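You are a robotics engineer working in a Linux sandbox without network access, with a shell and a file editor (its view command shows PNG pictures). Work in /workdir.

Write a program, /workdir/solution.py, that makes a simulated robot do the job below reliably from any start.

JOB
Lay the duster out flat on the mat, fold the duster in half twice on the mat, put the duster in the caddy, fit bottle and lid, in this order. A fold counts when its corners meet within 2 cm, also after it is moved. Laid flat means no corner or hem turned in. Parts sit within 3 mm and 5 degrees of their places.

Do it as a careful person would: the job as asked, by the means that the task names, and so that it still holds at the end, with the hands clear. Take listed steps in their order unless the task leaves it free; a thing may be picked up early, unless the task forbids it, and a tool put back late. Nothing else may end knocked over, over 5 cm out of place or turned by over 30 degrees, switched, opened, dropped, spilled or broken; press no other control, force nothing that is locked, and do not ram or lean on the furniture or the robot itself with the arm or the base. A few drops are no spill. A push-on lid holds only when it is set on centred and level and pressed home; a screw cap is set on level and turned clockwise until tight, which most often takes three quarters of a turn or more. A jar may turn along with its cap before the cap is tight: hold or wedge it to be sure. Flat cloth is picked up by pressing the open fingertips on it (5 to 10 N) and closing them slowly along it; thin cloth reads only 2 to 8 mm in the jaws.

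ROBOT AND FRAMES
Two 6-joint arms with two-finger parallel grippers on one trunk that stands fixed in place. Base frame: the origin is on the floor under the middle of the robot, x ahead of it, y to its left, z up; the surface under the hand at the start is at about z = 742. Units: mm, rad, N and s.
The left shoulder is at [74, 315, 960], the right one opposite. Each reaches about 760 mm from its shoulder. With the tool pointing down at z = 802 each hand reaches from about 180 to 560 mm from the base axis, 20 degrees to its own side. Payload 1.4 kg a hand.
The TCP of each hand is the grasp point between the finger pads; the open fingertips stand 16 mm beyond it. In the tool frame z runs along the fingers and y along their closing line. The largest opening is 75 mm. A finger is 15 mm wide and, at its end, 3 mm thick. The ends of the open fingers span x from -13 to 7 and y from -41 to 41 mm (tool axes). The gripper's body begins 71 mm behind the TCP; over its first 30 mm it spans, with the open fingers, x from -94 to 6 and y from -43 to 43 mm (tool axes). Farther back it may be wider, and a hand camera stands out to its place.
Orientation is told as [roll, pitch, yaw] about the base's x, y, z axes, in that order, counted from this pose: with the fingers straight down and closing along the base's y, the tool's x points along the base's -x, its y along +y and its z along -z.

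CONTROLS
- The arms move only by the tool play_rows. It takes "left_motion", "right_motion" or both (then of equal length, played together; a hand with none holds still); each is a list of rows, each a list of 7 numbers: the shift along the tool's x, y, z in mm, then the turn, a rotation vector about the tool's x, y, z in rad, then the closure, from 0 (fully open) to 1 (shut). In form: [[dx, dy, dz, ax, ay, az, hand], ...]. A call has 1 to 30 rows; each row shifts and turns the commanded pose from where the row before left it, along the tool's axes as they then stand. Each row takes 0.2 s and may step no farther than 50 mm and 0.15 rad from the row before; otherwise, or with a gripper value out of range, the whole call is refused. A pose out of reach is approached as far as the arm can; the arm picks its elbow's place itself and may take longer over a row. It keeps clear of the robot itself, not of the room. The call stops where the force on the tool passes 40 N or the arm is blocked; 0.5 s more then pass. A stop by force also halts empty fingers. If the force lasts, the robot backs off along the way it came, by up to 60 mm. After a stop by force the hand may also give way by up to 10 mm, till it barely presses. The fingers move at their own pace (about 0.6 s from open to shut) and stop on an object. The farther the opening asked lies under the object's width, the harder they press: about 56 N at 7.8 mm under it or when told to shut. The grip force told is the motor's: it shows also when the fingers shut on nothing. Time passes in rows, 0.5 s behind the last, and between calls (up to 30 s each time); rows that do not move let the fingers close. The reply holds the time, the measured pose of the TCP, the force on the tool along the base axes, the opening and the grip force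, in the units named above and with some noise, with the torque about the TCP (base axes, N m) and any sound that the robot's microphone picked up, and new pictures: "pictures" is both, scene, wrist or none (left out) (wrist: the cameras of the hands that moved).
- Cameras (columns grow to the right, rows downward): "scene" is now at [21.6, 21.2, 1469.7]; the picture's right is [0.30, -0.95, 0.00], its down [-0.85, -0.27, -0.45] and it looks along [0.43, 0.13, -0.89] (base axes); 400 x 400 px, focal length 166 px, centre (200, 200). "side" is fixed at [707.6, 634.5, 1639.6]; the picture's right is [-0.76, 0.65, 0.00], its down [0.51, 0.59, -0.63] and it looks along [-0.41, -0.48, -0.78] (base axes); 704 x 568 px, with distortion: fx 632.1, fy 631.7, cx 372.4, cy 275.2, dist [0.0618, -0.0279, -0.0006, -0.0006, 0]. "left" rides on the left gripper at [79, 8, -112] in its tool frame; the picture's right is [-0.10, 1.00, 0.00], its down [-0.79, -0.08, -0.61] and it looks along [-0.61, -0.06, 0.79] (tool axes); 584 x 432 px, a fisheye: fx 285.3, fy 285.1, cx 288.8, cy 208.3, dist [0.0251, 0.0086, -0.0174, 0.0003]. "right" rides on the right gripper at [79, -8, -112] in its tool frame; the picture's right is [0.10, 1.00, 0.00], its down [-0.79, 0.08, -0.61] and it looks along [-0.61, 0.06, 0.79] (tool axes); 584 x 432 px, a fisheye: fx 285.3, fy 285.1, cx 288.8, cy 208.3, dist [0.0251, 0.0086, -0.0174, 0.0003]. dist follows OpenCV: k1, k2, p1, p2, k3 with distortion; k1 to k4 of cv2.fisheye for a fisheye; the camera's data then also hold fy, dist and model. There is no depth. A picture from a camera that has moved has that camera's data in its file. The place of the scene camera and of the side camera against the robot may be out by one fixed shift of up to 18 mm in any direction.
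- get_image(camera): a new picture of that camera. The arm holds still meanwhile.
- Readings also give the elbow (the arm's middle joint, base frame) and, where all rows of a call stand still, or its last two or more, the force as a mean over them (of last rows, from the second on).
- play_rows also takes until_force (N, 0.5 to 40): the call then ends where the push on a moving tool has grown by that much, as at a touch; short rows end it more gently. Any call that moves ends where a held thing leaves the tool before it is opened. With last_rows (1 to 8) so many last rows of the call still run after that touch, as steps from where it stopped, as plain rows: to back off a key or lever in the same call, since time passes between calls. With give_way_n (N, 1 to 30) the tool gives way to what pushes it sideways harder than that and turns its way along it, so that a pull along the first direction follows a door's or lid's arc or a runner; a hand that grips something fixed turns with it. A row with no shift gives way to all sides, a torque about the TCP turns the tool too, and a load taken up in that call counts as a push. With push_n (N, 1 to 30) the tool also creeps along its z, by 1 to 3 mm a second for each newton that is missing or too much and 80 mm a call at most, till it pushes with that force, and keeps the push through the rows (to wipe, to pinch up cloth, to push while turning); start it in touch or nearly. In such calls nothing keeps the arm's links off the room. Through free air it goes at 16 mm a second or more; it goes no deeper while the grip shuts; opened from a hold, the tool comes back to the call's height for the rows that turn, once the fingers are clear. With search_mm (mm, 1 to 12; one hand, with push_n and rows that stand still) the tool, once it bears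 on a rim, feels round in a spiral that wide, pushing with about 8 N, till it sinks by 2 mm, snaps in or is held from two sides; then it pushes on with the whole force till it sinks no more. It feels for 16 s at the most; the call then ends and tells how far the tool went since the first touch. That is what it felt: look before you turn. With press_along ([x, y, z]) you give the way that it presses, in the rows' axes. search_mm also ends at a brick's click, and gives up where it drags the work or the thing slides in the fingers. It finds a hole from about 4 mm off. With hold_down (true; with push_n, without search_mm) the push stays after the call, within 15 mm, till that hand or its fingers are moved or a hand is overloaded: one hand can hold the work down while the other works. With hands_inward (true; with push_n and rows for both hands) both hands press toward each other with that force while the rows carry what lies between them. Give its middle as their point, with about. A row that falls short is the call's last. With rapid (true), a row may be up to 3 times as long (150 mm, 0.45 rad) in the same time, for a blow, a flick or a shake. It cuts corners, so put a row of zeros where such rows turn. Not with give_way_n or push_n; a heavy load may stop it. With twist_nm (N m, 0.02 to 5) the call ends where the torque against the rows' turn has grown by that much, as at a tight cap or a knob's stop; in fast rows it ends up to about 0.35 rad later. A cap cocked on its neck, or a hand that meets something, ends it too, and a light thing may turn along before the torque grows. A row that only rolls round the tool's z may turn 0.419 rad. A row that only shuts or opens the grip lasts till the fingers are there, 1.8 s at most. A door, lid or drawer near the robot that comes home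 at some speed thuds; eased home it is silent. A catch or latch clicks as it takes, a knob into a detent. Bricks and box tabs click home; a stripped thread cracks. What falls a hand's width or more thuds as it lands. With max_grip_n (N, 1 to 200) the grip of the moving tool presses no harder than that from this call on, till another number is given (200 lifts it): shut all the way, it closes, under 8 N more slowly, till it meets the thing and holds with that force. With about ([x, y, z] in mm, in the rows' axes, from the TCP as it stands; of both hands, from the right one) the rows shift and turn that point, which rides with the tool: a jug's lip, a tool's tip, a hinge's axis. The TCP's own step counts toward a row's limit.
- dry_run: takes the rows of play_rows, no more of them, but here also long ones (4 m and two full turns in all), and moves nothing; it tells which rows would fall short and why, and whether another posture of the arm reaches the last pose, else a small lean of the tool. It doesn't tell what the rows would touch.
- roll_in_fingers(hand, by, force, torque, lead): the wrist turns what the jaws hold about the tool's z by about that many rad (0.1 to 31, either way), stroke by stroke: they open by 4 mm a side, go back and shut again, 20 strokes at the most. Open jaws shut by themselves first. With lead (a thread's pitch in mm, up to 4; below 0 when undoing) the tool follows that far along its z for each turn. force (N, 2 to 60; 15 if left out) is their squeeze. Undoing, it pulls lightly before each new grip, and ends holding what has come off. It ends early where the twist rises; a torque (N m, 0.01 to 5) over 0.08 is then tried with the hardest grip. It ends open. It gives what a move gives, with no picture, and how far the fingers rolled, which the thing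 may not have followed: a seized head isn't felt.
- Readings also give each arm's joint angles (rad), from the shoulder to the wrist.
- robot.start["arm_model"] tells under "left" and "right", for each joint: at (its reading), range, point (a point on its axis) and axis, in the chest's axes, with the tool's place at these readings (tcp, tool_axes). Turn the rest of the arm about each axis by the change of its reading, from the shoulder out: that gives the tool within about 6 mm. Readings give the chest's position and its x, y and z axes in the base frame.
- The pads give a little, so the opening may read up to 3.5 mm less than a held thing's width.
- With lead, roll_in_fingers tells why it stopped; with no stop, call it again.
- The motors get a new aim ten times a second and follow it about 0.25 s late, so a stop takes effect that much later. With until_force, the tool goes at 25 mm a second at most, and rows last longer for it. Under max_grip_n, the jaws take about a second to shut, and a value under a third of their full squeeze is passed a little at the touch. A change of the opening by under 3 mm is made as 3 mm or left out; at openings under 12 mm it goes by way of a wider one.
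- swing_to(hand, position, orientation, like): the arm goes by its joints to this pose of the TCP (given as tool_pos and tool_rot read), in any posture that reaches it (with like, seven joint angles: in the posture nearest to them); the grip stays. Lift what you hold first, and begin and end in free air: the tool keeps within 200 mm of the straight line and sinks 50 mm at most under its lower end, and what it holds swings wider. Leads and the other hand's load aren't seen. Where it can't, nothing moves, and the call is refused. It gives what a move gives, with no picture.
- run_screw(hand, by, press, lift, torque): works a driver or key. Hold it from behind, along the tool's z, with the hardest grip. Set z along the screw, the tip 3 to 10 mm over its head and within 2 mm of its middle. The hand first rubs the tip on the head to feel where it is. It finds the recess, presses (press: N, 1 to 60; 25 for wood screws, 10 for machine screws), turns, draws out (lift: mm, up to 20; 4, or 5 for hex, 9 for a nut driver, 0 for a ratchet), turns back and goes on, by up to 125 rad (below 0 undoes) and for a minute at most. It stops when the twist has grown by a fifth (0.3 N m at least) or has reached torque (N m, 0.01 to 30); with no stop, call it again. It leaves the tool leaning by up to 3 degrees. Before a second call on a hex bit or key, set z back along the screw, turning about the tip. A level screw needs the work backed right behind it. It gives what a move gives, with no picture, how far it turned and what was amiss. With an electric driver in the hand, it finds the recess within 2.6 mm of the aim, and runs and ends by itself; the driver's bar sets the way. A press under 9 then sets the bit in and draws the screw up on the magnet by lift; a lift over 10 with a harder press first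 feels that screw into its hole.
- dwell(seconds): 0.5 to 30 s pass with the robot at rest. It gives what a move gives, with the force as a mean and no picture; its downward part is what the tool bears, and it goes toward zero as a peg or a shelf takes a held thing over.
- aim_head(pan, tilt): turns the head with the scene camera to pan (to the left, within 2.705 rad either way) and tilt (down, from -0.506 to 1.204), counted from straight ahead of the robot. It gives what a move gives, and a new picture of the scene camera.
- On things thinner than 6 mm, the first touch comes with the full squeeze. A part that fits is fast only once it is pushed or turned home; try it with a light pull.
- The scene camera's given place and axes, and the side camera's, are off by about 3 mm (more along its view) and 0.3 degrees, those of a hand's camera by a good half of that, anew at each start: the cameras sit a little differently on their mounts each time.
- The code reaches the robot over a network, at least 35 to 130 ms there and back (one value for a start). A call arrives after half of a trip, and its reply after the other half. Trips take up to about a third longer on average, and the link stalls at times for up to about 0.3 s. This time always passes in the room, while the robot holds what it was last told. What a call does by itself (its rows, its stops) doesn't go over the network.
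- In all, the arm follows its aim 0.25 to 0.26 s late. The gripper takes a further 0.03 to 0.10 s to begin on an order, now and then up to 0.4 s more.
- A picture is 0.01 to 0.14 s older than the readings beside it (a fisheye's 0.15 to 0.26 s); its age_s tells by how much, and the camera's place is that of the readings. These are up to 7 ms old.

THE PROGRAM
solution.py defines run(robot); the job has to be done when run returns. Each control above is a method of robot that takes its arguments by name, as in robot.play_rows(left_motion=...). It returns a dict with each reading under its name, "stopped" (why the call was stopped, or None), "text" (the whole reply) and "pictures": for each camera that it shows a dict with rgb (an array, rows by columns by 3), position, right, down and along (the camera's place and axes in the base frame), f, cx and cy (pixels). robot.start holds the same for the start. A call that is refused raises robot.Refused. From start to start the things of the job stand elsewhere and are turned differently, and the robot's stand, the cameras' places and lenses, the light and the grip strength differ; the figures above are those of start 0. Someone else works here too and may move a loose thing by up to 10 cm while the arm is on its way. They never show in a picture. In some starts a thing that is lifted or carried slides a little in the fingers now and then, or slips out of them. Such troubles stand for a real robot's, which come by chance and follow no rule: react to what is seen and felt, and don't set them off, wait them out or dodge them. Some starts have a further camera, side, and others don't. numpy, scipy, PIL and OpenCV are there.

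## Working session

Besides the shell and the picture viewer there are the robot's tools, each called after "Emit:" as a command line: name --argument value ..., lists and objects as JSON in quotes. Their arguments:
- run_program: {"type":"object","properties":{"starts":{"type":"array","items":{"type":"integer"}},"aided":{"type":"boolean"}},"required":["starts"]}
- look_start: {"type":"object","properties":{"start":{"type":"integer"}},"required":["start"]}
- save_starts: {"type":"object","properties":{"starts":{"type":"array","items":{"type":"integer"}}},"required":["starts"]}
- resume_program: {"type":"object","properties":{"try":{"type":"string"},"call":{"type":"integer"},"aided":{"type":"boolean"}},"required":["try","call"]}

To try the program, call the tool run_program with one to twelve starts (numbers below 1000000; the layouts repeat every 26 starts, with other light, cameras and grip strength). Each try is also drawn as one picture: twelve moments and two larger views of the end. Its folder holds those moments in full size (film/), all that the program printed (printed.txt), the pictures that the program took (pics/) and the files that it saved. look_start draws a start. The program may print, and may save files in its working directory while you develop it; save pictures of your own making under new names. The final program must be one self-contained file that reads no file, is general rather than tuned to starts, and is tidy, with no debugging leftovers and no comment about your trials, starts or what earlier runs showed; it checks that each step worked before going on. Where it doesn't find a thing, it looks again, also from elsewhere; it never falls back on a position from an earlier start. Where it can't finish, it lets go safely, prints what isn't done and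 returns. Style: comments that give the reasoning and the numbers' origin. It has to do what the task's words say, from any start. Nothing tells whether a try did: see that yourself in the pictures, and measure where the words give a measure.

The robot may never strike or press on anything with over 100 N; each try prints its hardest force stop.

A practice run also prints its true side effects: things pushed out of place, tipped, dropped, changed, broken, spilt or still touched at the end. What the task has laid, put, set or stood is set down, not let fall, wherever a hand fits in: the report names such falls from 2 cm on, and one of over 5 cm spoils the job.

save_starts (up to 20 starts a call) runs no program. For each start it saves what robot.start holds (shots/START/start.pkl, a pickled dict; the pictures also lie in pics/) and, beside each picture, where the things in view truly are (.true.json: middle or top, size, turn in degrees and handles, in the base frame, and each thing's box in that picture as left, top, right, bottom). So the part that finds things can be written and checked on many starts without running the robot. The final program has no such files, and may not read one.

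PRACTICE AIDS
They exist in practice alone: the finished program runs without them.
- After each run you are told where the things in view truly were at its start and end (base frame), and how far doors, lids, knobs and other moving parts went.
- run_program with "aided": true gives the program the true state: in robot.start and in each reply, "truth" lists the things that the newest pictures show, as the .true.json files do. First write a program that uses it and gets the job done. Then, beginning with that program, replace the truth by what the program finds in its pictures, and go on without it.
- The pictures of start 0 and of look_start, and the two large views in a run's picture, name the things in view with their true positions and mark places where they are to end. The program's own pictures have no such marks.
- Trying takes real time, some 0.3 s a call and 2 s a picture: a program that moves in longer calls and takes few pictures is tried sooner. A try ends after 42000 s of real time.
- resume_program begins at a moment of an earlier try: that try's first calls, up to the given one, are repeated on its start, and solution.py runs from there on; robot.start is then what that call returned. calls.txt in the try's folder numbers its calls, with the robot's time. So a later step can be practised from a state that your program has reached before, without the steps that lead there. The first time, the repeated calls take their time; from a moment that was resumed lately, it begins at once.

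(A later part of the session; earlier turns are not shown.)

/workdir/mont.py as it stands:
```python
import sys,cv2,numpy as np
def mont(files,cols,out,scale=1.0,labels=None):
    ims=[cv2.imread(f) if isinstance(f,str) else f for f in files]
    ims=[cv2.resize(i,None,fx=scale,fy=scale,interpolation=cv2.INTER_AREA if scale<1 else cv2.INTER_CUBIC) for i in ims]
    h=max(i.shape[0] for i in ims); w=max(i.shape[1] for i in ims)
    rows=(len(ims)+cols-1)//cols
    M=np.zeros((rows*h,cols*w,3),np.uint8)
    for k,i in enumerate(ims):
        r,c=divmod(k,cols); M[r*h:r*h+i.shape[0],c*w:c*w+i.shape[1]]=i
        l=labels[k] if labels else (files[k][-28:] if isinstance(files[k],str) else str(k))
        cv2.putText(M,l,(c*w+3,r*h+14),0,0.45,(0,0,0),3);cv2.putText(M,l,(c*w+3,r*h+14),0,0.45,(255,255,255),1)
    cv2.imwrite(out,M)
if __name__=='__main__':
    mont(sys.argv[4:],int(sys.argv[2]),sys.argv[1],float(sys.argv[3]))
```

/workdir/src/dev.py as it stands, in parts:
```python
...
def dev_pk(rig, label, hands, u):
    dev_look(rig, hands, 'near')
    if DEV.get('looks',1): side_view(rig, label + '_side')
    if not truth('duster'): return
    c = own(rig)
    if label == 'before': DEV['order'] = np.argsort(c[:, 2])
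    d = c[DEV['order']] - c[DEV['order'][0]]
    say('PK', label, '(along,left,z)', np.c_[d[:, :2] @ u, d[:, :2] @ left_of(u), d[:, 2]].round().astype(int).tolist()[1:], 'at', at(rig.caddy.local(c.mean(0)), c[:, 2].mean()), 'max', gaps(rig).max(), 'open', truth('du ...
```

```bash
cd /workdir; cat src/p04_looking.py src/p06_cloth_sight.py
```

```text
# ----------------------------------------------------------------------------
# Looking
# ----------------------------------------------------------------------------

def scene_view(rig, target):
    """A picture from the head, turned to the target."""
    pan = np.clip(heading(target), -2.7, 2.7)
    tilt = np.clip(np.arctan2(1470 - MAT_Z, norm(target[:2]) - 20), 0, 1.2)   # the head is at z = 1470
    return View(rig.take(rig.robot.aim_head(pan=float(pan), tilt=float(tilt)))["pictures"]["scene"])


def find_mat(view):
    """The mat in a picture from the head, or None."""
    for part in blobs(view.blue(), 300):
        points = view.on_plane(np.argwhere(part)[:, ::-1], MAT_Z)[:, :2]
        centre, size, angle = cv2.minAreaRect(points.astype(np.float32))
        if np.abs(np.array(size) / (2 * MAT_HALF) - 1).max() > 0.15:
            continue
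        border = view.on_plane(mat_border(view), MAT_Z)
        first = np.r_[centre, wrap(np.radians(angle), np.pi / 2)]
        border = border[np.abs(Square(first[:2], first[2], MAT_HALF).outside(border)) < 25]
        if len(border) > 60:
            fit = least_squares(lambda x: Square(x[:2], x[2], MAT_HALF).outside(border), first,
                                loss="soft_l1", f_scale=3, x_scale=[1, 1, 0.005]).x
            return Square(fit[:2], fit[2], MAT_HALF)
    return None


def viewpoint(rig, hand, points, distance, unlike=(), divide=None, wish=-UP):
    """A pose from which the hand's camera sees these points past its shut fingers, looking about along `wish`.

    With `divide`, the arm keeps to its own side of that y, for the other's sake."""
    offset, mount = hand_camera(hand)
    points, now = np.reshape(points, (-1, 3)), rig.angles(hand)
    centre, best = points.mean(0), (np.inf, None)
    home, rng = bearing(hand, centre), rig.chance
    for _ in range(5000):
        rot = turn(rng.uniform(-0.2, 1.0) * at(along(home - np.pi / 2), 0)) @ \
            facing(home + rng.uniform(-2.0, 2.0), rng.uniform(-0.7, 0.3))
        sight = rot @ mount @ unit([rng.uniform(-0.6, 0.6), rng.uniform(-0.5, -0.1), 1])
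        eye = centre - sight * distance * rng.uniform(0.85, 1.2)
        p = eye - rot @ offset
        if sight @ wish < 0.7 or (p + TIP * rot[:, 2])[2] < MAT_Z + 55 or not reaches(hand, p, rot):
            continue
        c = (points - eye) @ rot @ mount
        radius = np.hypot(c[:, 0], c[:, 1]) + 1e-9
        uv = (289, 208) + 285 * c[:, :2] * (np.arctan2(radius, c[:, 2]) / radius)[:, None]
        seen = (uv[:, 1] > 12) & (np.hypot(*(uv - (289, 208)).T) < 275) & ~behind_gripper(uv, 0)
        q = inverse(hand, p, rot)[0]
        cost = 8 * (1 - seen.mean()) + 3 * (1 - sight @ wish) + abs(norm(eye - centre) / distance - 1)
        cost += 0.1 * np.abs(q - now).max() + sum(max(0.0, 1.5 - norm(eye - v.p) / 100) for v in unlike)
        if cost >= best[0]:
            continue
        shape = balls(hand, q)
        if divide is None:
            apart = gap(shape, balls(OTHER[hand], rig.angles(OTHER[hand])))
        else:
            apart = 2 * (SIDE[hand] * (shape[:, 1] - divide) - shape[:, 3]).min()
        if apart > 30 and rig.room_gap(hand, q) > 20:
            best = cost, (p, rot)
    if best[1] is None:
        raise Failed("the %s hand finds no place to look from" % hand)
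    return best[1]


def park(rig, hands, still=0):
    goals = {hand: rest_stance(hand) for hand in hands
             if norm(rig.arms[hand].goal[0] - rest_stance(hand).pose(hand)[0]) > 1}
    if goals:
        rig.swing(goals, still)


def look_at(rig, hands, points, distance, unlike=(), wish=-UP):
    """Moves these empty hands to good viewpoints and takes a picture with each."""
    divide = float(np.clip(np.mean(points, axis=0)[1], -20, 80)) if len(hands) == 2 else None
    poses = {hand: viewpoint(rig, hand, points, distance, unlike, divide, wish) for hand in hands}
    for hand in hands:
        rig.arms[hand].closure = 1.0
    rig.swing(poses, still=3)
    return [rig.look(hand) for hand in hands]


def spread_over(square, z, count=5):
    grid = np.linspace(-1, 1, count)
    return np.array([at(square.place(square.half * np.array([a, b])), z) for a in grid for b in grid])


def leaflet_boxes(mat, foot):
    """The leaflet stands 50 mm or more behind the job's things; it is 265 mm high and leans back by 30 degrees."""
    return {"leaflet up to %d" % top: (Square(mat.place((foot + behind + 500, 0)), mat.yaw, 500), top)
            for behind, top in ((40, 780.0), (64, 830.0), (92, 1010.0))}


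def calibrate(rig):
    """Finds the mat, then lets each hand see it from several sides until its pictures hold no surprise."""
    park(rig, SIDE, still=1)
    for target in ((430, 50), (430, 300), (430, -250), (700, 0)):
        rig.mat = find_mat(scene_view(rig, np.array(target, float)))
        if rig.mat is not None:
            break
    else:
        raise Failed("the mat was not found")
    # Until the things are found, the hands keep above the tallest of them, the bottle.
    rig.room = {"things": (Square(rig.mat.centre, 0, 2000), 846.0), **leaflet_boxes(rig.mat, MAT_HALF)}
    seen, agreed = [], dict.fromkeys(SIDE, 0)
    for _ in range(6):
        seen = seen[-4:] + look_at(rig, SIDE, spread_over(rig.mat, MAT_Z), 430, unlike=seen)
        for hand, view in zip(SIDE, seen[-2:]):
            if view.support < 100 or (agreed[hand] and norm(view.surprise[:3]) > 16):
                rig.arms[hand].calibration, agreed[hand] = Calibration(hand), 0
            else:
                agreed[hand] += 1
        if min(agreed.values()) >= 2:
            break
    else:
        raise Failed("the hands do not see the mat's edges")
    # The head's camera may be out by 18 mm. That now shows as a shift of both arms'
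    # bases; moving the mat instead keeps the sums about reach right.
    shift = np.mean([arm.calibration.mean[24:26] for arm in rig.arms.values()], axis=0)
    rig.mat.centre -= shift
    for arm in rig.arms.values():
        arm.calibration.mean[24:26] -= shift
        arm.goal = arm.pose()


# ----------------------------------------------------------------------------
# Seeing the duster
# ----------------------------------------------------------------------------

DUSTER = 295.0          # its side, as it measures when flat
CLOTH_Z = MAT_Z + 2     # where its hems lie


def borders(mask, origin):
    """The outer border of each part of a map: anticlockwise, a point to each mm."""
    contours, _ = cv2.findContours(mask.astype(np.uint8), cv2.RETR_EXTERNAL, cv2.CHAIN_APPROX_NONE)
    for contour in sorted(contours, key=cv2.contourArea, reverse=True):
        if cv2.contourArea(contour) < 300:
            break
        points = ndimage.gaussian_filter1d(contour[:, 0, ::-1] + origin, 1.0, axis=0, mode="wrap")
        if np.sum(cross2(points, np.roll(points, -1, axis=0))) < 0:
            points = points[::-1]
        points = np.vstack([points, points[:1]])
        way = np.r_[0, np.cumsum(np.linalg.norm(np.diff(points, axis=0), axis=1))]
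        yield np.c_[tuple(np.interp(np.arange(0, way[-1]), way, points[:, k]) for k in (0, 1))]


class Spot:
    """A point of the duster's outline, the way out of the cloth there, and where it was seen from.

    A `raised` one, such as a fold's edge, is placed only roughly by a single picture."""

    def __init__(self, tip, out, eye=None, raised=False):
        self.tip, self.out, self.eye, self.raised = at(tip, CLOTH_Z), out, eye, raised


class Corner(Spot):
    """A point that juts out of the duster's outline."""

    def __init__(self, border, index, eye):
        steps, ways, feet, self.runs, self.hems = np.arange(1, 200), [], [], [], []
        for side in (1, -1):
            edge = border[(index + side * steps) % len(border)]
            foot, way = edge[4:24].mean(0), unit(edge[14:24].mean(0) - edge[4:14].mean(0))
            straight = (np.abs(cross2(way, edge - foot)) < 2 + 0.08 * steps) & ((edge - foot) @ way > 0.9 * steps - 20)
            self.runs.append(int(np.argmin(np.r_[straight, False])))
            self.hems.append(edge)
            ways.append(way)
            feet.append(foot)
        self.ways = ways    # along its two hems; the cloth is on the first one's left and the second one's right
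        self.angle = float(np.arccos(np.clip(ways[0] @ ways[1], -1, 1)))
        super().__init__(border[index], unit([ways[0][1] - ways[1][1], ways[1][0] - ways[0][0]] - ways[0] - ways[1]), eye)
        self.apex = feet[0] + ways[0] * cross2(feet[1] - feet[0], ways[1]) / max(cross2(ways[0], ways[1]), 0.1)
        self.blunt = norm(self.apex - border[index])
        self.creases = 0.0

    def hem_spot(self, hem, distance):
        edge = self.hems[hem]
        way = unit(edge[distance + 20] - edge[distance - 20])
        return Spot(edge[distance], left_of(way) * (1 if hem else -1), self.eye)

    def rate(self):
        """0 to 1: how much it looks like a true corner that lies free.

        Those are square, sharp, smooth, and their hems run straight for a while.
        A fold that meets a hem looks much the same, but shows a crease or a round tip."""
        square = 0.25 + 0.75 * min(ramp(self.angle, 2.3, 1.75), 0.5 + 0.5 * ramp(self.angle, 0.8, 1.25))
        sharp = 0.3 + 0.7 * ramp(self.blunt * np.sin(self.angle / 2), 5.5, 2.5)
        free = 0.25 + 0.45 * ramp(min(self.runs), 20, 60) + 0.3 * ramp(max(self.runs), 40, 130)
        self.quality = square * sharp * free * (0.45 + 0.55 * ramp(self.creases, 0.05, 0.02))


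class Sighting:
    """The duster in one picture, as a map of the mat's plane with 1 mm to a cell."""

    def __init__(self, view, centre, half):
        cells = np.arange(-half, half + 1.0)
        grid = np.stack(np.meshgrid(centre[0] + cells, centre[1] + cells, [CLOTH_Z], indexing="ij"), -1)[:, :, 0]
        uv = view.project(grid).reshape(len(cells), len(cells), 2).astype(np.float32)

        def mapped(image):
            return cv2.remap(image.astype(np.float32), uv, None, cv2.INTER_LINEAR)

        self.origin, inside = grid[0, 0, :2], view.inside(uv)
        self.cloth = inside & (mapped(view.yellowness()) > 0.11)
        self.hidden = ~inside | (mapped(view.covered & ~view.yellow() & ~view.blue()) > 0.5)
        self.hidden &= ndimage.binary_dilation(ndimage.binary_erosion(self.hidden, iterations=3), iterations=4)
        self.blind = ndimage.binary_dilation(self.hidden, iterations=4)
        self.cloth = ndimage.binary_fill_holes(self.cloth)
        shade = cv2.GaussianBlur(np.log(mapped(view.smooth[..., :2].sum(2)) + 10), (0, 0), 1.5)
        slope = np.hypot(*np.gradient(shade))
        within = ndimage.binary_erosion(self.cloth, iterations=6)
        self.corners = []
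        for border in borders(self.cloth, self.origin):
            ahead, behind = np.roll(border, -14, axis=0) - border, border - np.roll(border, 14, axis=0)
            bend = np.arctan2(cross2(behind, ahead), np.sum(behind * ahead, axis=1))
            for index in np.flatnonzero((bend > 0.5) & (bend == ndimage.maximum_filter1d(bend, 25, mode="wrap"))):
                if self.blind[self.cell(border[(index + np.arange(-10, 11)) % len(border)])].any():
                    continue
                corner = Corner(border, index, view.p)
                near = within & (np.linalg.norm(grid - corner.tip, axis=2) < 42)
                corner.creases = float(np.percentile(slope[near], 95)) if near.any() else 1.0
                corner.rate()
                self.corners.append(corner)

    def cell(self, points):
        index = np.clip(np.round(np.asarray(points)[..., :2] - self.origin).astype(int), 0, len(self.cloth) - 1)
        return index[..., 0], index[..., 1]


def meeting(eyes, points):
    """Where the rays from the eyes through the points pass nearest to each other, and by how much they miss."""
    across = [np.eye(3) - np.outer(*[unit(p - eye)] * 2) for eye, p in zip(eyes, points)]
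    spot = np.linalg.solve(sum(across) + 1e-9 * np.eye(3), sum(a @ eye for a, eye in zip(across, eyes)))
    return spot, 2 * max(norm(a @ (spot - eye)) for a, eye in zip(across, eyes))


class Duster:
    """What one or two pictures tell of the duster: outline, area and corners."""

    def __init__(self, views, centre, half=MAT_HALF + 90):
        sightings = [Sighting(view, centre, half) for view in views]
        # A raised part hides some mat behind it, but another piece for each camera.
        mask = np.any([s.cloth for s in sightings], axis=0) & np.all([s.cloth | s.blind for s in sightings], axis=0)
        parts = blobs(mask, 2500)
        if not parts:
            raise Failed("the duster was not found")
        first, last, self.eye = sightings[0], sightings[-1], views[0].p
        self.border = next(borders(parts[0], first.origin))
        self.spread = parts[0].sum() / DUSTER**2
        self.centre = np.argwhere(parts[0]).mean(0) + first.origin
        self.unseen = int(np.sum(first.blind[first.cell(self.border)] & last.blind[last.cell(self.border)]))
        self.corners, left_over = [], sorted(last.corners if last is not first else [], key=lambda c: -c.quality)
        for corner in sorted(first.corners, key=lambda c: -c.quality):
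            for twin in left_over:
                spot, miss = meeting((corner.eye, twin.eye), (corner.tip, twin.tip))
                if miss < 6 and MAT_Z - 10 < spot[2] < MAT_Z + 50 and corner.out @ twin.out > 0.7:
                    left_over.remove(twin)
                    corner.tip, corner.out = spot, unit(corner.out + twin.out)
                    # What stands off the mat mostly has other layers under it.
                    corner.quality = (corner.quality + twin.quality) / 2 * (0.5 + 0.5 * ramp(spot[2], 775, 752))
                    break
            else:
                corner.quality *= 0.9 if last is first or last.blind[last.cell(corner.tip)] else 0.4
            self.corners.append(corner)
        for corner in left_over:
            corner.quality *= 0.9 if first.blind[first.cell(corner.tip)] else 0.4
        self.corners = [c for c in self.corners + left_over
                        if np.linalg.norm(self.border - c.tip[:2], axis=1).min() < 22]
        self.corners.sort(key=lambda c: -c.quality)

    def rectangle(self, way):
        """The rectangle that its outline follows best, with its first axis nearest to this direction."""
        centre, size, angle = cv2.minAreaRect(self.border.astype(np.float32))
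        turns = int(np.round(wrap(heading(way) - np.radians(angle)) / (np.pi / 2)))
        first = np.r_[centre, np.radians(angle) + turns * np.pi / 2, np.roll(size, turns) / 2]
        x = least_squares(lambda x: Square(x[:2], x[2], x[3:]).outside(self.border), first,
                          loss="soft_l1", f_scale=2, x_scale=[1, 1, 0.01, 1, 1]).x
        return Square(x[:2], x[2], x[3:])

    def tips(self, box):
        """The points of its outline that reach farthest toward the corners of this rectangle."""
        return np.array([self.border[np.argmax(self.border @ way)] for way in Square((0, 0), box.yaw, 1).corners()])

    def quad(self, box):
        """Where its sides meet near the corners of this rectangle; a tip that curls up doesn't count."""
        local, corners = box.local(self.border), []
        for signs in Square((0, 0), 0, 1).corners():
            inside, rows, offsets = box.half - local * signs, [], []
            for axis in (0, 1):
                edge = inside[(inside[:, 1 - axis] > 20) & (inside[:, 1 - axis] < 75) & (inside[:, axis] < 18)]
                slope, offset = np.polyfit(edge[:, 1 - axis], edge[:, axis], 1) if len(edge) > 20 else (0, 0)
                # Hems wave, so only half of the slope is trusted to go on.
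                rows.append(np.roll((1, -slope / 2), axis))
                offsets.append(offset + slope / 2 * 47)
            corners.append(box.place(signs * (box.half - np.linalg.solve(rows, offsets))))
        return np.array(corners)

    def bulge(self, a, b):
        """How far the outline strays from the straight line between two of its points."""
        i, j = sorted(int(np.argmin(np.linalg.norm(self.border - p[:2], axis=1))) for p in (a, b))
        arcs = self.border[i:j + 1], np.vstack([self.border[j:], self.border[:i + 1]])
        return min(float(np.abs(cross2(unit((b - a)[:2]), arc - a[:2])).max()) for arc in arcs)
```

```bash
cd /workdir; for d in runs/052_start*; do if grep -q "PK " $d/dev.txt; then echo $d; grep "PK " $d/dev.txt | sed 's/(along,left,z)//; s/open.*top/top/' | cut -c1-175; fi; done
```

```text
runs/052_start89
[276 601s] PK before  [[4, -5, 1], [-8, 11, 1], [-2, 8, 5]] at [-163.   385.1  744.8] max 19.72 top 765.00 tips [305.  -25.6 920.1] w 0.00
[286 615s] PK shut  [[4, -5, 1], [-8, 11, 2], [-2, 8, 5]] at [-163.   385.1  745. ] max 19.75 top 774.00 tips [393.5  43.8 748.2] w 8.80
[291 621s] PK held  [[14, -11, -1], [-4, 8, 2], [11, 2, 5]] at [-167.5  382.5  744.5] max 25.79 top 779.00 tips [384.5  27.6 753.3] w 8.80
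[294 629s] PK entry  [[40, -1, 0], [-2, 6, 2], [48, 9, 6]] at [-88.9 159.4 745. ] max 50.25 top 844.00 tips [ 499.7 -135.5  818.6] w 8.60
[297 633s] PK inside  [[50, -22, 2], [5, 4, 0], [70, -18, 6]] at [-76.3  87.7 746. ] max 72.53 top 801.00 tips [ 498.3 -269.7  759.8] w 8.80
[302 642s] PK free  [[53, -27, 2], [6, 3, 0], [74, -23, 5]] at [-78.   85.7 744.8] max 77.65 top 800.00 tips [ 556.6 -215.   949.9] w 0.00
[313 660s] PK after  [[89, 5, -52], [-8, 10, -3], [108, 16, -46]] at [-88.5  53.7 771.8] max 123.86 top 802.00 tips [ 552.2 -240.   976. ] w 0.00
runs/052_start90
[200 416s] PK before  [[-16, -17, 0], [-14, -15, 4], [-18, -10, 5]] at [-157.1  328.   745.2] max 23.43 top 765.00 tips [387.3  32.3 952.8] w 0.00
[209 428s] PK shut  [[-13, -18, -2], [-14, -16, 3], [-16, -11, 6]] at [-156.9  328.7  746.8] max 22.02 top 775.00 tips [357.1  46.  746.5] w 6.30
[214 433s] PK held  [[-11, -19, 0], [-12, -17, 3], [-14, -12, 5]] at [-164.6  314.2  745. ] max 21.40 top 784.00 tips [347.4  26.3 756.3] w 6.30
[216 440s] PK entry  [[0, -28, 0], [-10, -32, 5], [-13, -28, 7]] at [-80.4 108.7 744. ] max 33.90 top 845.00 tips [454.9 -89.9 814.6] w 6.10
[219 445s] PK inside  [[7, -19, 0], [7, -20, 3], [4, -13, 6]] at [-80.2  50.5 747.2] max 21.40 top 787.00 tips [ 455.8 -221.1  757.8] w 6.10
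[224 452s] PK free  [[6, -19, 0], [6, -20, 3], [3, -13, 6]] at [-80.2  51.2 747.2] max 21.10 top 776.00 tips [ 494.2 -219.3  966.7] w 0.00
[234 467s] PK after  [[3, -20, 0], [3, -21, 3], [2, -14, 6]] at [-64.1  84.  747.2] max 21.42 top 769.00 tips [ 486.6 -237.3  980.8] w 0.00
runs/052_start91
[245 526s] PK before  [[-6, 2, 5], [-17, 10, 10], [-11, -1, 16]] at [-80.5 514.5 750.8] max 21.66 top 762.00 tips [390.4  62.7 940.4] w 0.00
[255 540s] PK shut  [[-8, 1, 5], [-19, 11, 10], [-14, -1, 17]] at [-79.8 515.  751. ] max 24.19 top 782.00 tips [391.4  71.3 751. ] w 6.90
[260 546s] PK held  [[-4, 3, 2], [-14, 15, 11], [-13, 0, 4]] at [-88.  499.2 747.2] max 23.37 top 784.00 tips [374.5  48.  753.8] w 6.90
[263 555s] PK entry  [[-3, 6, 1], [-17, 13, 2], [-11, 2, 0]] at [-66.  153.3 743.8] max 21.49 top 837.00 tips [ 437.8 -237.2  810.2] w 6.60
[266 560s] PK inside  [[8, -3, 2], [-2, 10, 14], [-2, 0, 3]] at [-55.3  64.6 749.8] max 20.32 top 786.00 tips [ 439.  -367.6  758.6] w 6.60
[271 568s] PK free  [[9, -4, 2], [-3, 3, 12], [-1, -5, 3]] at [-60.5  61.3 749.2] max 17.12 top 780.00 tips [ 482.3 -324.7  960. ] w 0.00
[282 585s] PK after  [[8, -4, 2], [-4, 3, 11], [-2, -5, 3]] at [-61.6  81.  749. ] max 16.55 top 776.00 tips [ 454.  -348.8  956.3] w 0.00
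runs/052_start92
[209 435s] PK before  [[-5, -1, 1], [0, -2, 4], [-3, 1, 6]] at [-82.4 493.6 745.8] max 7.00 top 758.00 tips [392.   36.6 956.3] w 0.00
[219 449s] PK shut  [[-5, -2, 1], [0, -2, 3], [-3, 1, 5]] at [-82.6 493.6 745.2] max 6.16 top 778.00 tips [352.9  41.4 744.8] w 7.00
[224 455s] PK held  [[0, -4, 1], [9, -6, 3], [8, -6, 5]] at [-87.4 481.6 745.2] max 11.18 top 789.00 tips [343.9  27.  758.3] w 4.20
[227 464s] PK entry  [[3, -5, 1], [11, -5, 2], [9, -7, 4]] at [-76.7 147.8 744.8] max 12.25 top 853.00 tips [ 391.4 -237.9  817.6] w 4.00
[230 469s] PK inside  [[4, -6, 0], [9, -6, 4], [8, -7, 6]] at [-75.4  62.3 747.5] max 12.21 top 797.00 tips [ 389.4 -371.   759.9] w 4.20
[235 476s] PK free  [[4, -6, 0], [9, -6, 4], [8, -7, 6]] at [-75.4  62.3 747.5] max 12.21 top 768.00 tips [ 476.9 -285.5  956.4] w 0.00
[245 492s] PK after  [[3, -6, 0], [8, -7, 4], [8, -7, 6]] at [-73.6  84.8 747.5] max 12.21 top 760.00 tips [ 437.3 -351.1  980.5] w 0.00
runs/052_start93
[253 547s] PK before  [[-5, 9, 5], [6, -5, 8], [6, 20, 11]] at [-134.7  388.7  749. ] max 24.70 top 774.00 tips [419.4  52.9 942.6] w 0.00
[263 560s] PK shut  [[-5, 9, 5], [6, -5, 7], [6, 21, 10]] at [-134.5  388.7  748.5] max 25.67 top 782.00 tips [364.7  42.4 747.7] w 7.50
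[268 566s] PK held  [[7, 3, 7], [18, -11, 9], [16, 14, 9]] at [-140.2  377.5  749.2] max 25.32 top 792.00 tips [353.2  30.3 757.4] w 6.60
[271 574s] PK entry  [[7, 5, 3], [20, -4, 7], [8, 21, 6]] at [-82.5 133.  747. ] max 27.75 top 849.00 tips [ 450.8 -139.4  813.2] w 6.60
[274 578s] PK inside  [[16, 1, 5], [23, -7, 8], [18, 21, 10]] at [-70.2  57.5 750.8] max 29.41 top 798.00 tips [ 452.1 -269.7  762.1] w 6.80
[279 587s] PK free  [[16, 1, 5], [23, -8, 8], [19, 18, 10]] at [-71.2  57.3 750.8] max 28.02 top 782.00 tips [ 491.6 -234.1  970.2] w 0.00
[289 601s] PK after  [[16, 0, 5], [22, -9, 8], [20, 16, 8]] at [-65.2  70.3 750.2] max 26.83 top 781.00 tips [ 469.1 -291.4  972.7] w 0.00
runs/052_start95
[181 383s] PK before  [[-5, 11, 0], [17, 9, 0], [-7, 11, 10]] at [-149.   374.   745.5] max 25.79 top 764.00 tips [374.9  31.3 963.6] w 0.00
[191 397s] PK shut  [[-6, 12, 0], [16, 9, 0], [-4, 11, 8]] at [-149.8  372.7  745. ] max 21.84 top 773.00 tips [353.4  36.6 751.9] w 7.50
[196 403s] PK held  [[-5, 11, 0], [15, 9, 0], [-3, 10, 8]] at [-159.3  360.8  745. ] max 19.92 top 777.00 tips [338.   16.6 756.4] w 7.50
[199 411s] PK entry  [[-10, 8, -3], [1, 18, -3], [-11, 6, 3]] at [-90.  124.1 743.2] max 18.28 top 848.00 tips [ 440.2 -137.8  814.5] w 7.00
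[202 415s] PK inside  [[-5, 7, -2], [-2, 21, -2], [-8, 12, 8]] at [-83.4  51.8 748. ] max 21.19 top 787.00 tips [ 440.6 -272.1  757.7] w 7.00
[207 423s] PK free  [[-4, 5, -3], [-2, 19, -3], [-8, 12, 7]] at [-87.4  54.6 748.2] max 19.34 top 775.00 tips [ 494.3 -287.7  959. ] w 0.00
[217 439s] PK after  [[-2, 7, -3], [4, 20, -3], [-4, 14, 6]] at [-61.   85.4 748. ] max 20.62 top 776.00 tips [ 524.6 -299.1  961.7] w 0.00
runs/052_start96
[183 385s] PK before  [[-5, -5, 4], [0, -7, 5], [1, -4, 8]] at [-142.3  483.6  747.2] max 8.94 top 759.00 tips [435.5  27.7 898.9] w 0.00
[192 398s] PK shut  [[-5, -5, 3], [-1, -7, 5], [0, -4, 8]] at [-142.3  484.1  747. ] max 9.00 top 771.00 tips [349.   44.2 746. ] w 5.90
[197 404s] PK held  [[-3, -6, 3], [0, -8, 5], [-1, -5, 9]] at [-143.1  483.6  747.2] max 10.49 top 781.00 tips [339.4  27.8 756.6] w 3.80
[200 413s] PK entry  [[2, -5, 3], [6, -6, 5], [7, -6, 8]] at [-85.3 158.2 747. ] max 12.21 top 838.00 tips [ 437.  -234.6  812.3] w 3.60
[203 418s] PK inside  [[14, -17, 2], [16, -20, 4], [25, -22, 7]] at [-69.7  77.2 748.2] max 34.03 top 786.00 tips [ 436.7 -365.6  758.6] w 3.60
[208 424s] PK free  [[14, -17, 2], [16, -21, 4], [25, -22, 7]] at [-70.   78.2 748.2] max 34.03 top 768.00 tips [ 458.5 -393.7  954.1] w 0.00
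[218 438s] PK after  [[12, -16, 2], [14, -20, 4], [22, -22, 7]] at [-71.5  81.  748.2] max 31.89 top 767.00 tips [ 524.9 -337.   944.9] w 0.00
[430 844s] PK before  [[0, -1, 2], [9, -12, 10], [-2, -1, 12]] at [-126.1  501.5  749. ] max 18.22 top 761.00 tips [354.5  45.6 937.6] w 0.00
[439 858s] PK shut  [[0, -1, 1], [8, -14, 10], [-1, -2, 13]] at [-126.6  501.5  749. ] max 18.71 top 775.00 tips [357.   61.6 746. ] w 8.10
[444 864s] PK held  [[10, -6, 0], [18, -20, 8], [12, -10, 13]] at [-137.9  488.8  748.2] max 27.60 top 783.00 tips [345.8  43.5 753.9] w 7.60
[447 873s] PK entry  [[16, -3, 0], [26, -15, 6], [18, -5, 6]] at [-82.4 143.4 746. ] max 30.61 top 843.00 tips [ 438.3 -234.8  812.2] w 7.90
[450 878s] PK inside  [[-29, -36, -27], [-6, -59, -30], [7, -53, -22]] at [-61.7  69.4 760.2] max 66.46 top 788.00 tips [ 437.1 -366.   758.2] w 7.70
[455 886s] PK free  [[-25, -38, -30], [-2, -61, -30], [11, -55, -22]] at [-61.2  67.4 759.5] max 68.01 top 780.00 tips [ 515.6 -305.1  952.8] w 0.00
runs/052_start97
[226 484s] PK before  [[2, 1, 2], [9, 1, 8], [-3, 12, 9]] at [-29.1 544.6 747.8] max 15.84 top 762.00 tips [449.6  42.3 957.4] w 0.00
[236 498s] PK shut  [[1, 1, 2], [9, 1, 8], [-3, 12, 9]] at [-29.1 544.8 747.8] max 15.84 top 771.00 tips [365.3  49.3 746.7] w 9.00
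[241 504s] PK held  [[0, 2, 2], [11, 0, 6], [6, 9, 10]] at [-36.5 535.3 747.5] max 14.59 top 779.00 tips [352.3  26.8 754.7] w 8.50
[244 515s] PK entry  [[7, 1, 1], [17, -2, 4], [11, 7, 7]] at [-73.6 168.4 746. ] max 17.58 top 844.00 tips [ 344.6 -290.1  817.3] w 5.10
[247 519s] PK inside  [[14, 0, 0], [21, -1, 5], [17, 10, 7]] at [-83.2  53.  749. ] max 21.61 top 787.00 tips [ 347.  -424.9  760.7] w 5.30
[252 527s] PK free  [[14, 0, 0], [21, -1, 5], [16, 9, 8]] at [-84.5  53.3 749.2] max 21.61 top 768.00 tips [ 414.8 -373.1  947.3] w 0.00
[262 544s] PK after  [[14, -2, 0], [21, -3, 4], [17, 6, 7]] at [-78.3  69.1 748.8] max 21.59 top 767.00 tips [ 375.9 -426.5  965.5] w 0.00
```

```bash
cd /workdir; cat ld.py | head -60; cat pv.py; ls runs | tail -40 | tr '\n' ' '; ls old
```

```text
import pickle,glob,cv2,numpy as np
from lib import *
from mont import mont
def load(run,s,i):
    d=glob.glob(f'runs/{run}_start{s}')[0]
    if i<0: i+=len(glob.glob(d+'/views/*.png'))
    im=cv2.imread(f'{d}/views/{i:03d}.png')
    if im is None: return None
    dd,label,tr,calls,mat=pickle.load(open(f'{d}/views/{i:03d}.pkl','rb'))
    v=object.__new__(View); v.__dict__.update(dd); v.rgb=im[:,:,::-1].copy()
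    v.smooth=cv2.GaussianBlur(v.rgb.astype(np.float32),(0,0),0.7); v.share=v.smooth/(v.smooth.sum(2,keepdims=True)+20)
    if hasattr(v,'covered'): v.covered=np.unpackbits(v.covered).reshape(v.rgb.shape[:2])>0
    v.label=label; v.mat=Square(mat['centre'],mat['yaw'],mat['half']) if mat else None; v.truth={}
    for t in tr or []: v.truth[t['name']+('T' if 'top' in t else '')]=t
    if 'matT' in v.truth and mat:
        v.off=at(v.mat.centre-np.array(v.truth['matT']['top'][:2]),0); v.C=np.array(v.truth['duster']['own_corners'])+v.off
    return v
def ortho(v,c,half=200,res=1.0,z=744):
    g=np.arange(half,-half,-res); X,Y=np.meshgrid(c[0]+g,c[1]+g,indexing='ij')
    uv=v.project(np.c_[X.ravel(),Y.ravel(),np.full(X.size,z)]).reshape(*X.shape,2).astype(np.float32)
    return cv2.remap(v.rgb[:,:,::-1].copy(),uv[...,0],uv[...,1],cv2.INTER_CUBIC), lambda p:(int(round((c[1]+half-p[1])/res)),int(round((c[0]+half-p[0])/res)))
def shown(v,half=200,res=1.0,c=None):
    im,px=ortho(v,np.array(v.truth['duster']['centre'])[:2]+v.off[:2] if c is None else c,half,res)
    im=cv2.convertScaleAbs(im,alpha=min(2.5,200/np.percentile(im[...,2],97)))
    if hasattr(v,'C'):
      for k,p in enumerate(v.C):
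        q=v.on_plane(v.project(p),744)[0]; cv2.circle(im,px(q),int(7/res),(0,0,255) if p[2]<752 else (255,0,255),1)
    return im,px
def cover(v):
    if not hasattr(v,'covered'):
        uv=np.stack(np.meshgrid(np.arange(584),np.arange(432)),-1); v.covered=behind_gripper(uv,v.width)
    return v
import sys,glob,re
from ld import *
# pv.py run cols s,s regex : views whose label matches, cropped about the duster
run,cols,starts,pat=sys.argv[1],int(sys.argv[2]),sys.argv[3].split(','),sys.argv[4]
after=sys.argv[5] if len(sys.argv)>5 else None; N=int(sys.argv[6]) if len(sys.argv)>6 else 99; SZ=int(sys.argv[7]) if len(sys.argv)>7 else 300
ims=[];labs=[]
for s in starts:
    s,_,occ=s.partition(':'); occ=int(occ or 0); on=after is None; n=0
    for l in open(f'runs/{run}_start{s}/dev.txt'):
        if not on and re.search(after,l): on=occ==0; occ-=1
        m=re.search(r'\] view (\d+) (\S+) (\w*)',l)
        if not(on and m and re.search(pat,m[2]+' '+m[3])) or n>=N: continue
        n+=1; i=int(m[1]); v=load(run,s,i); uv=v.project(v.C)
        c=v.project(np.array(v.truth['duster']['centre'])+v.off)[0]
        H=int(v.focal[0]*175/norm(np.array(v.truth['duster']['centre'])+v.off-v.p)); H=min(H,200)
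        if 'side' not in v.label and 'scene' not in v.label: c=np.clip(c,(H,H),(584-H,432-H))
        k=SZ/2/H; im=cv2.resize(cv2.getRectSubPix(v.rgb[:,:,::-1].copy(),(2*H,2*H),tuple(map(float,c))),None,fx=k,fy=k,interpolation=cv2.INTER_CUBIC); uv=(uv-c+H)*k
        im=cv2.resize(im,(SZ,SZ))
        for j,p in enumerate(uv): cv2.putText(im,str(j),tuple(int(np.clip(x,-99,999))+d for x,d in zip(p,(-4,4))),0,.4,(0,0,255),1)
        ims.append(im); labs.append(f'{s} {i} {v.label} {getattr(v,"hand","")}')
    while len(ims)%cols and N<99: ims.append(np.zeros((SZ,SZ,3),np.uint8)); labs.append('')
mont(ims,cols,'v/a.png',1.0,labs)
046_start50 047_start62 047_start63 047_start64 047_start65 047_start66 047_start67 047_start68 047_start69 047_start70 047_start71 047_start72 047_start73 048_start70 049_start70 050_start74 050_start75 050_start76 050_start77 050_start78 050_start79 050_start80 050_start81 050_start82 050_start83 050_start84 050_start85 051_start80 052_start86 052_start87 052_start88 052_start89 052_start90 052_start91 052_start92 052_start93 052_start94 052_start95 052_start96 052_start97 mock_014.py
src_009
src_013
src_014
src_025
src_034
src_046
src_047
src_049
src_050
src_051
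src_052
src_ctx_0417
```

```bash
cd /workdir; python3 pv.py 052 4 92,96,93,97 'near right' 'backstop' 4 370
```

```text
(no output)
```

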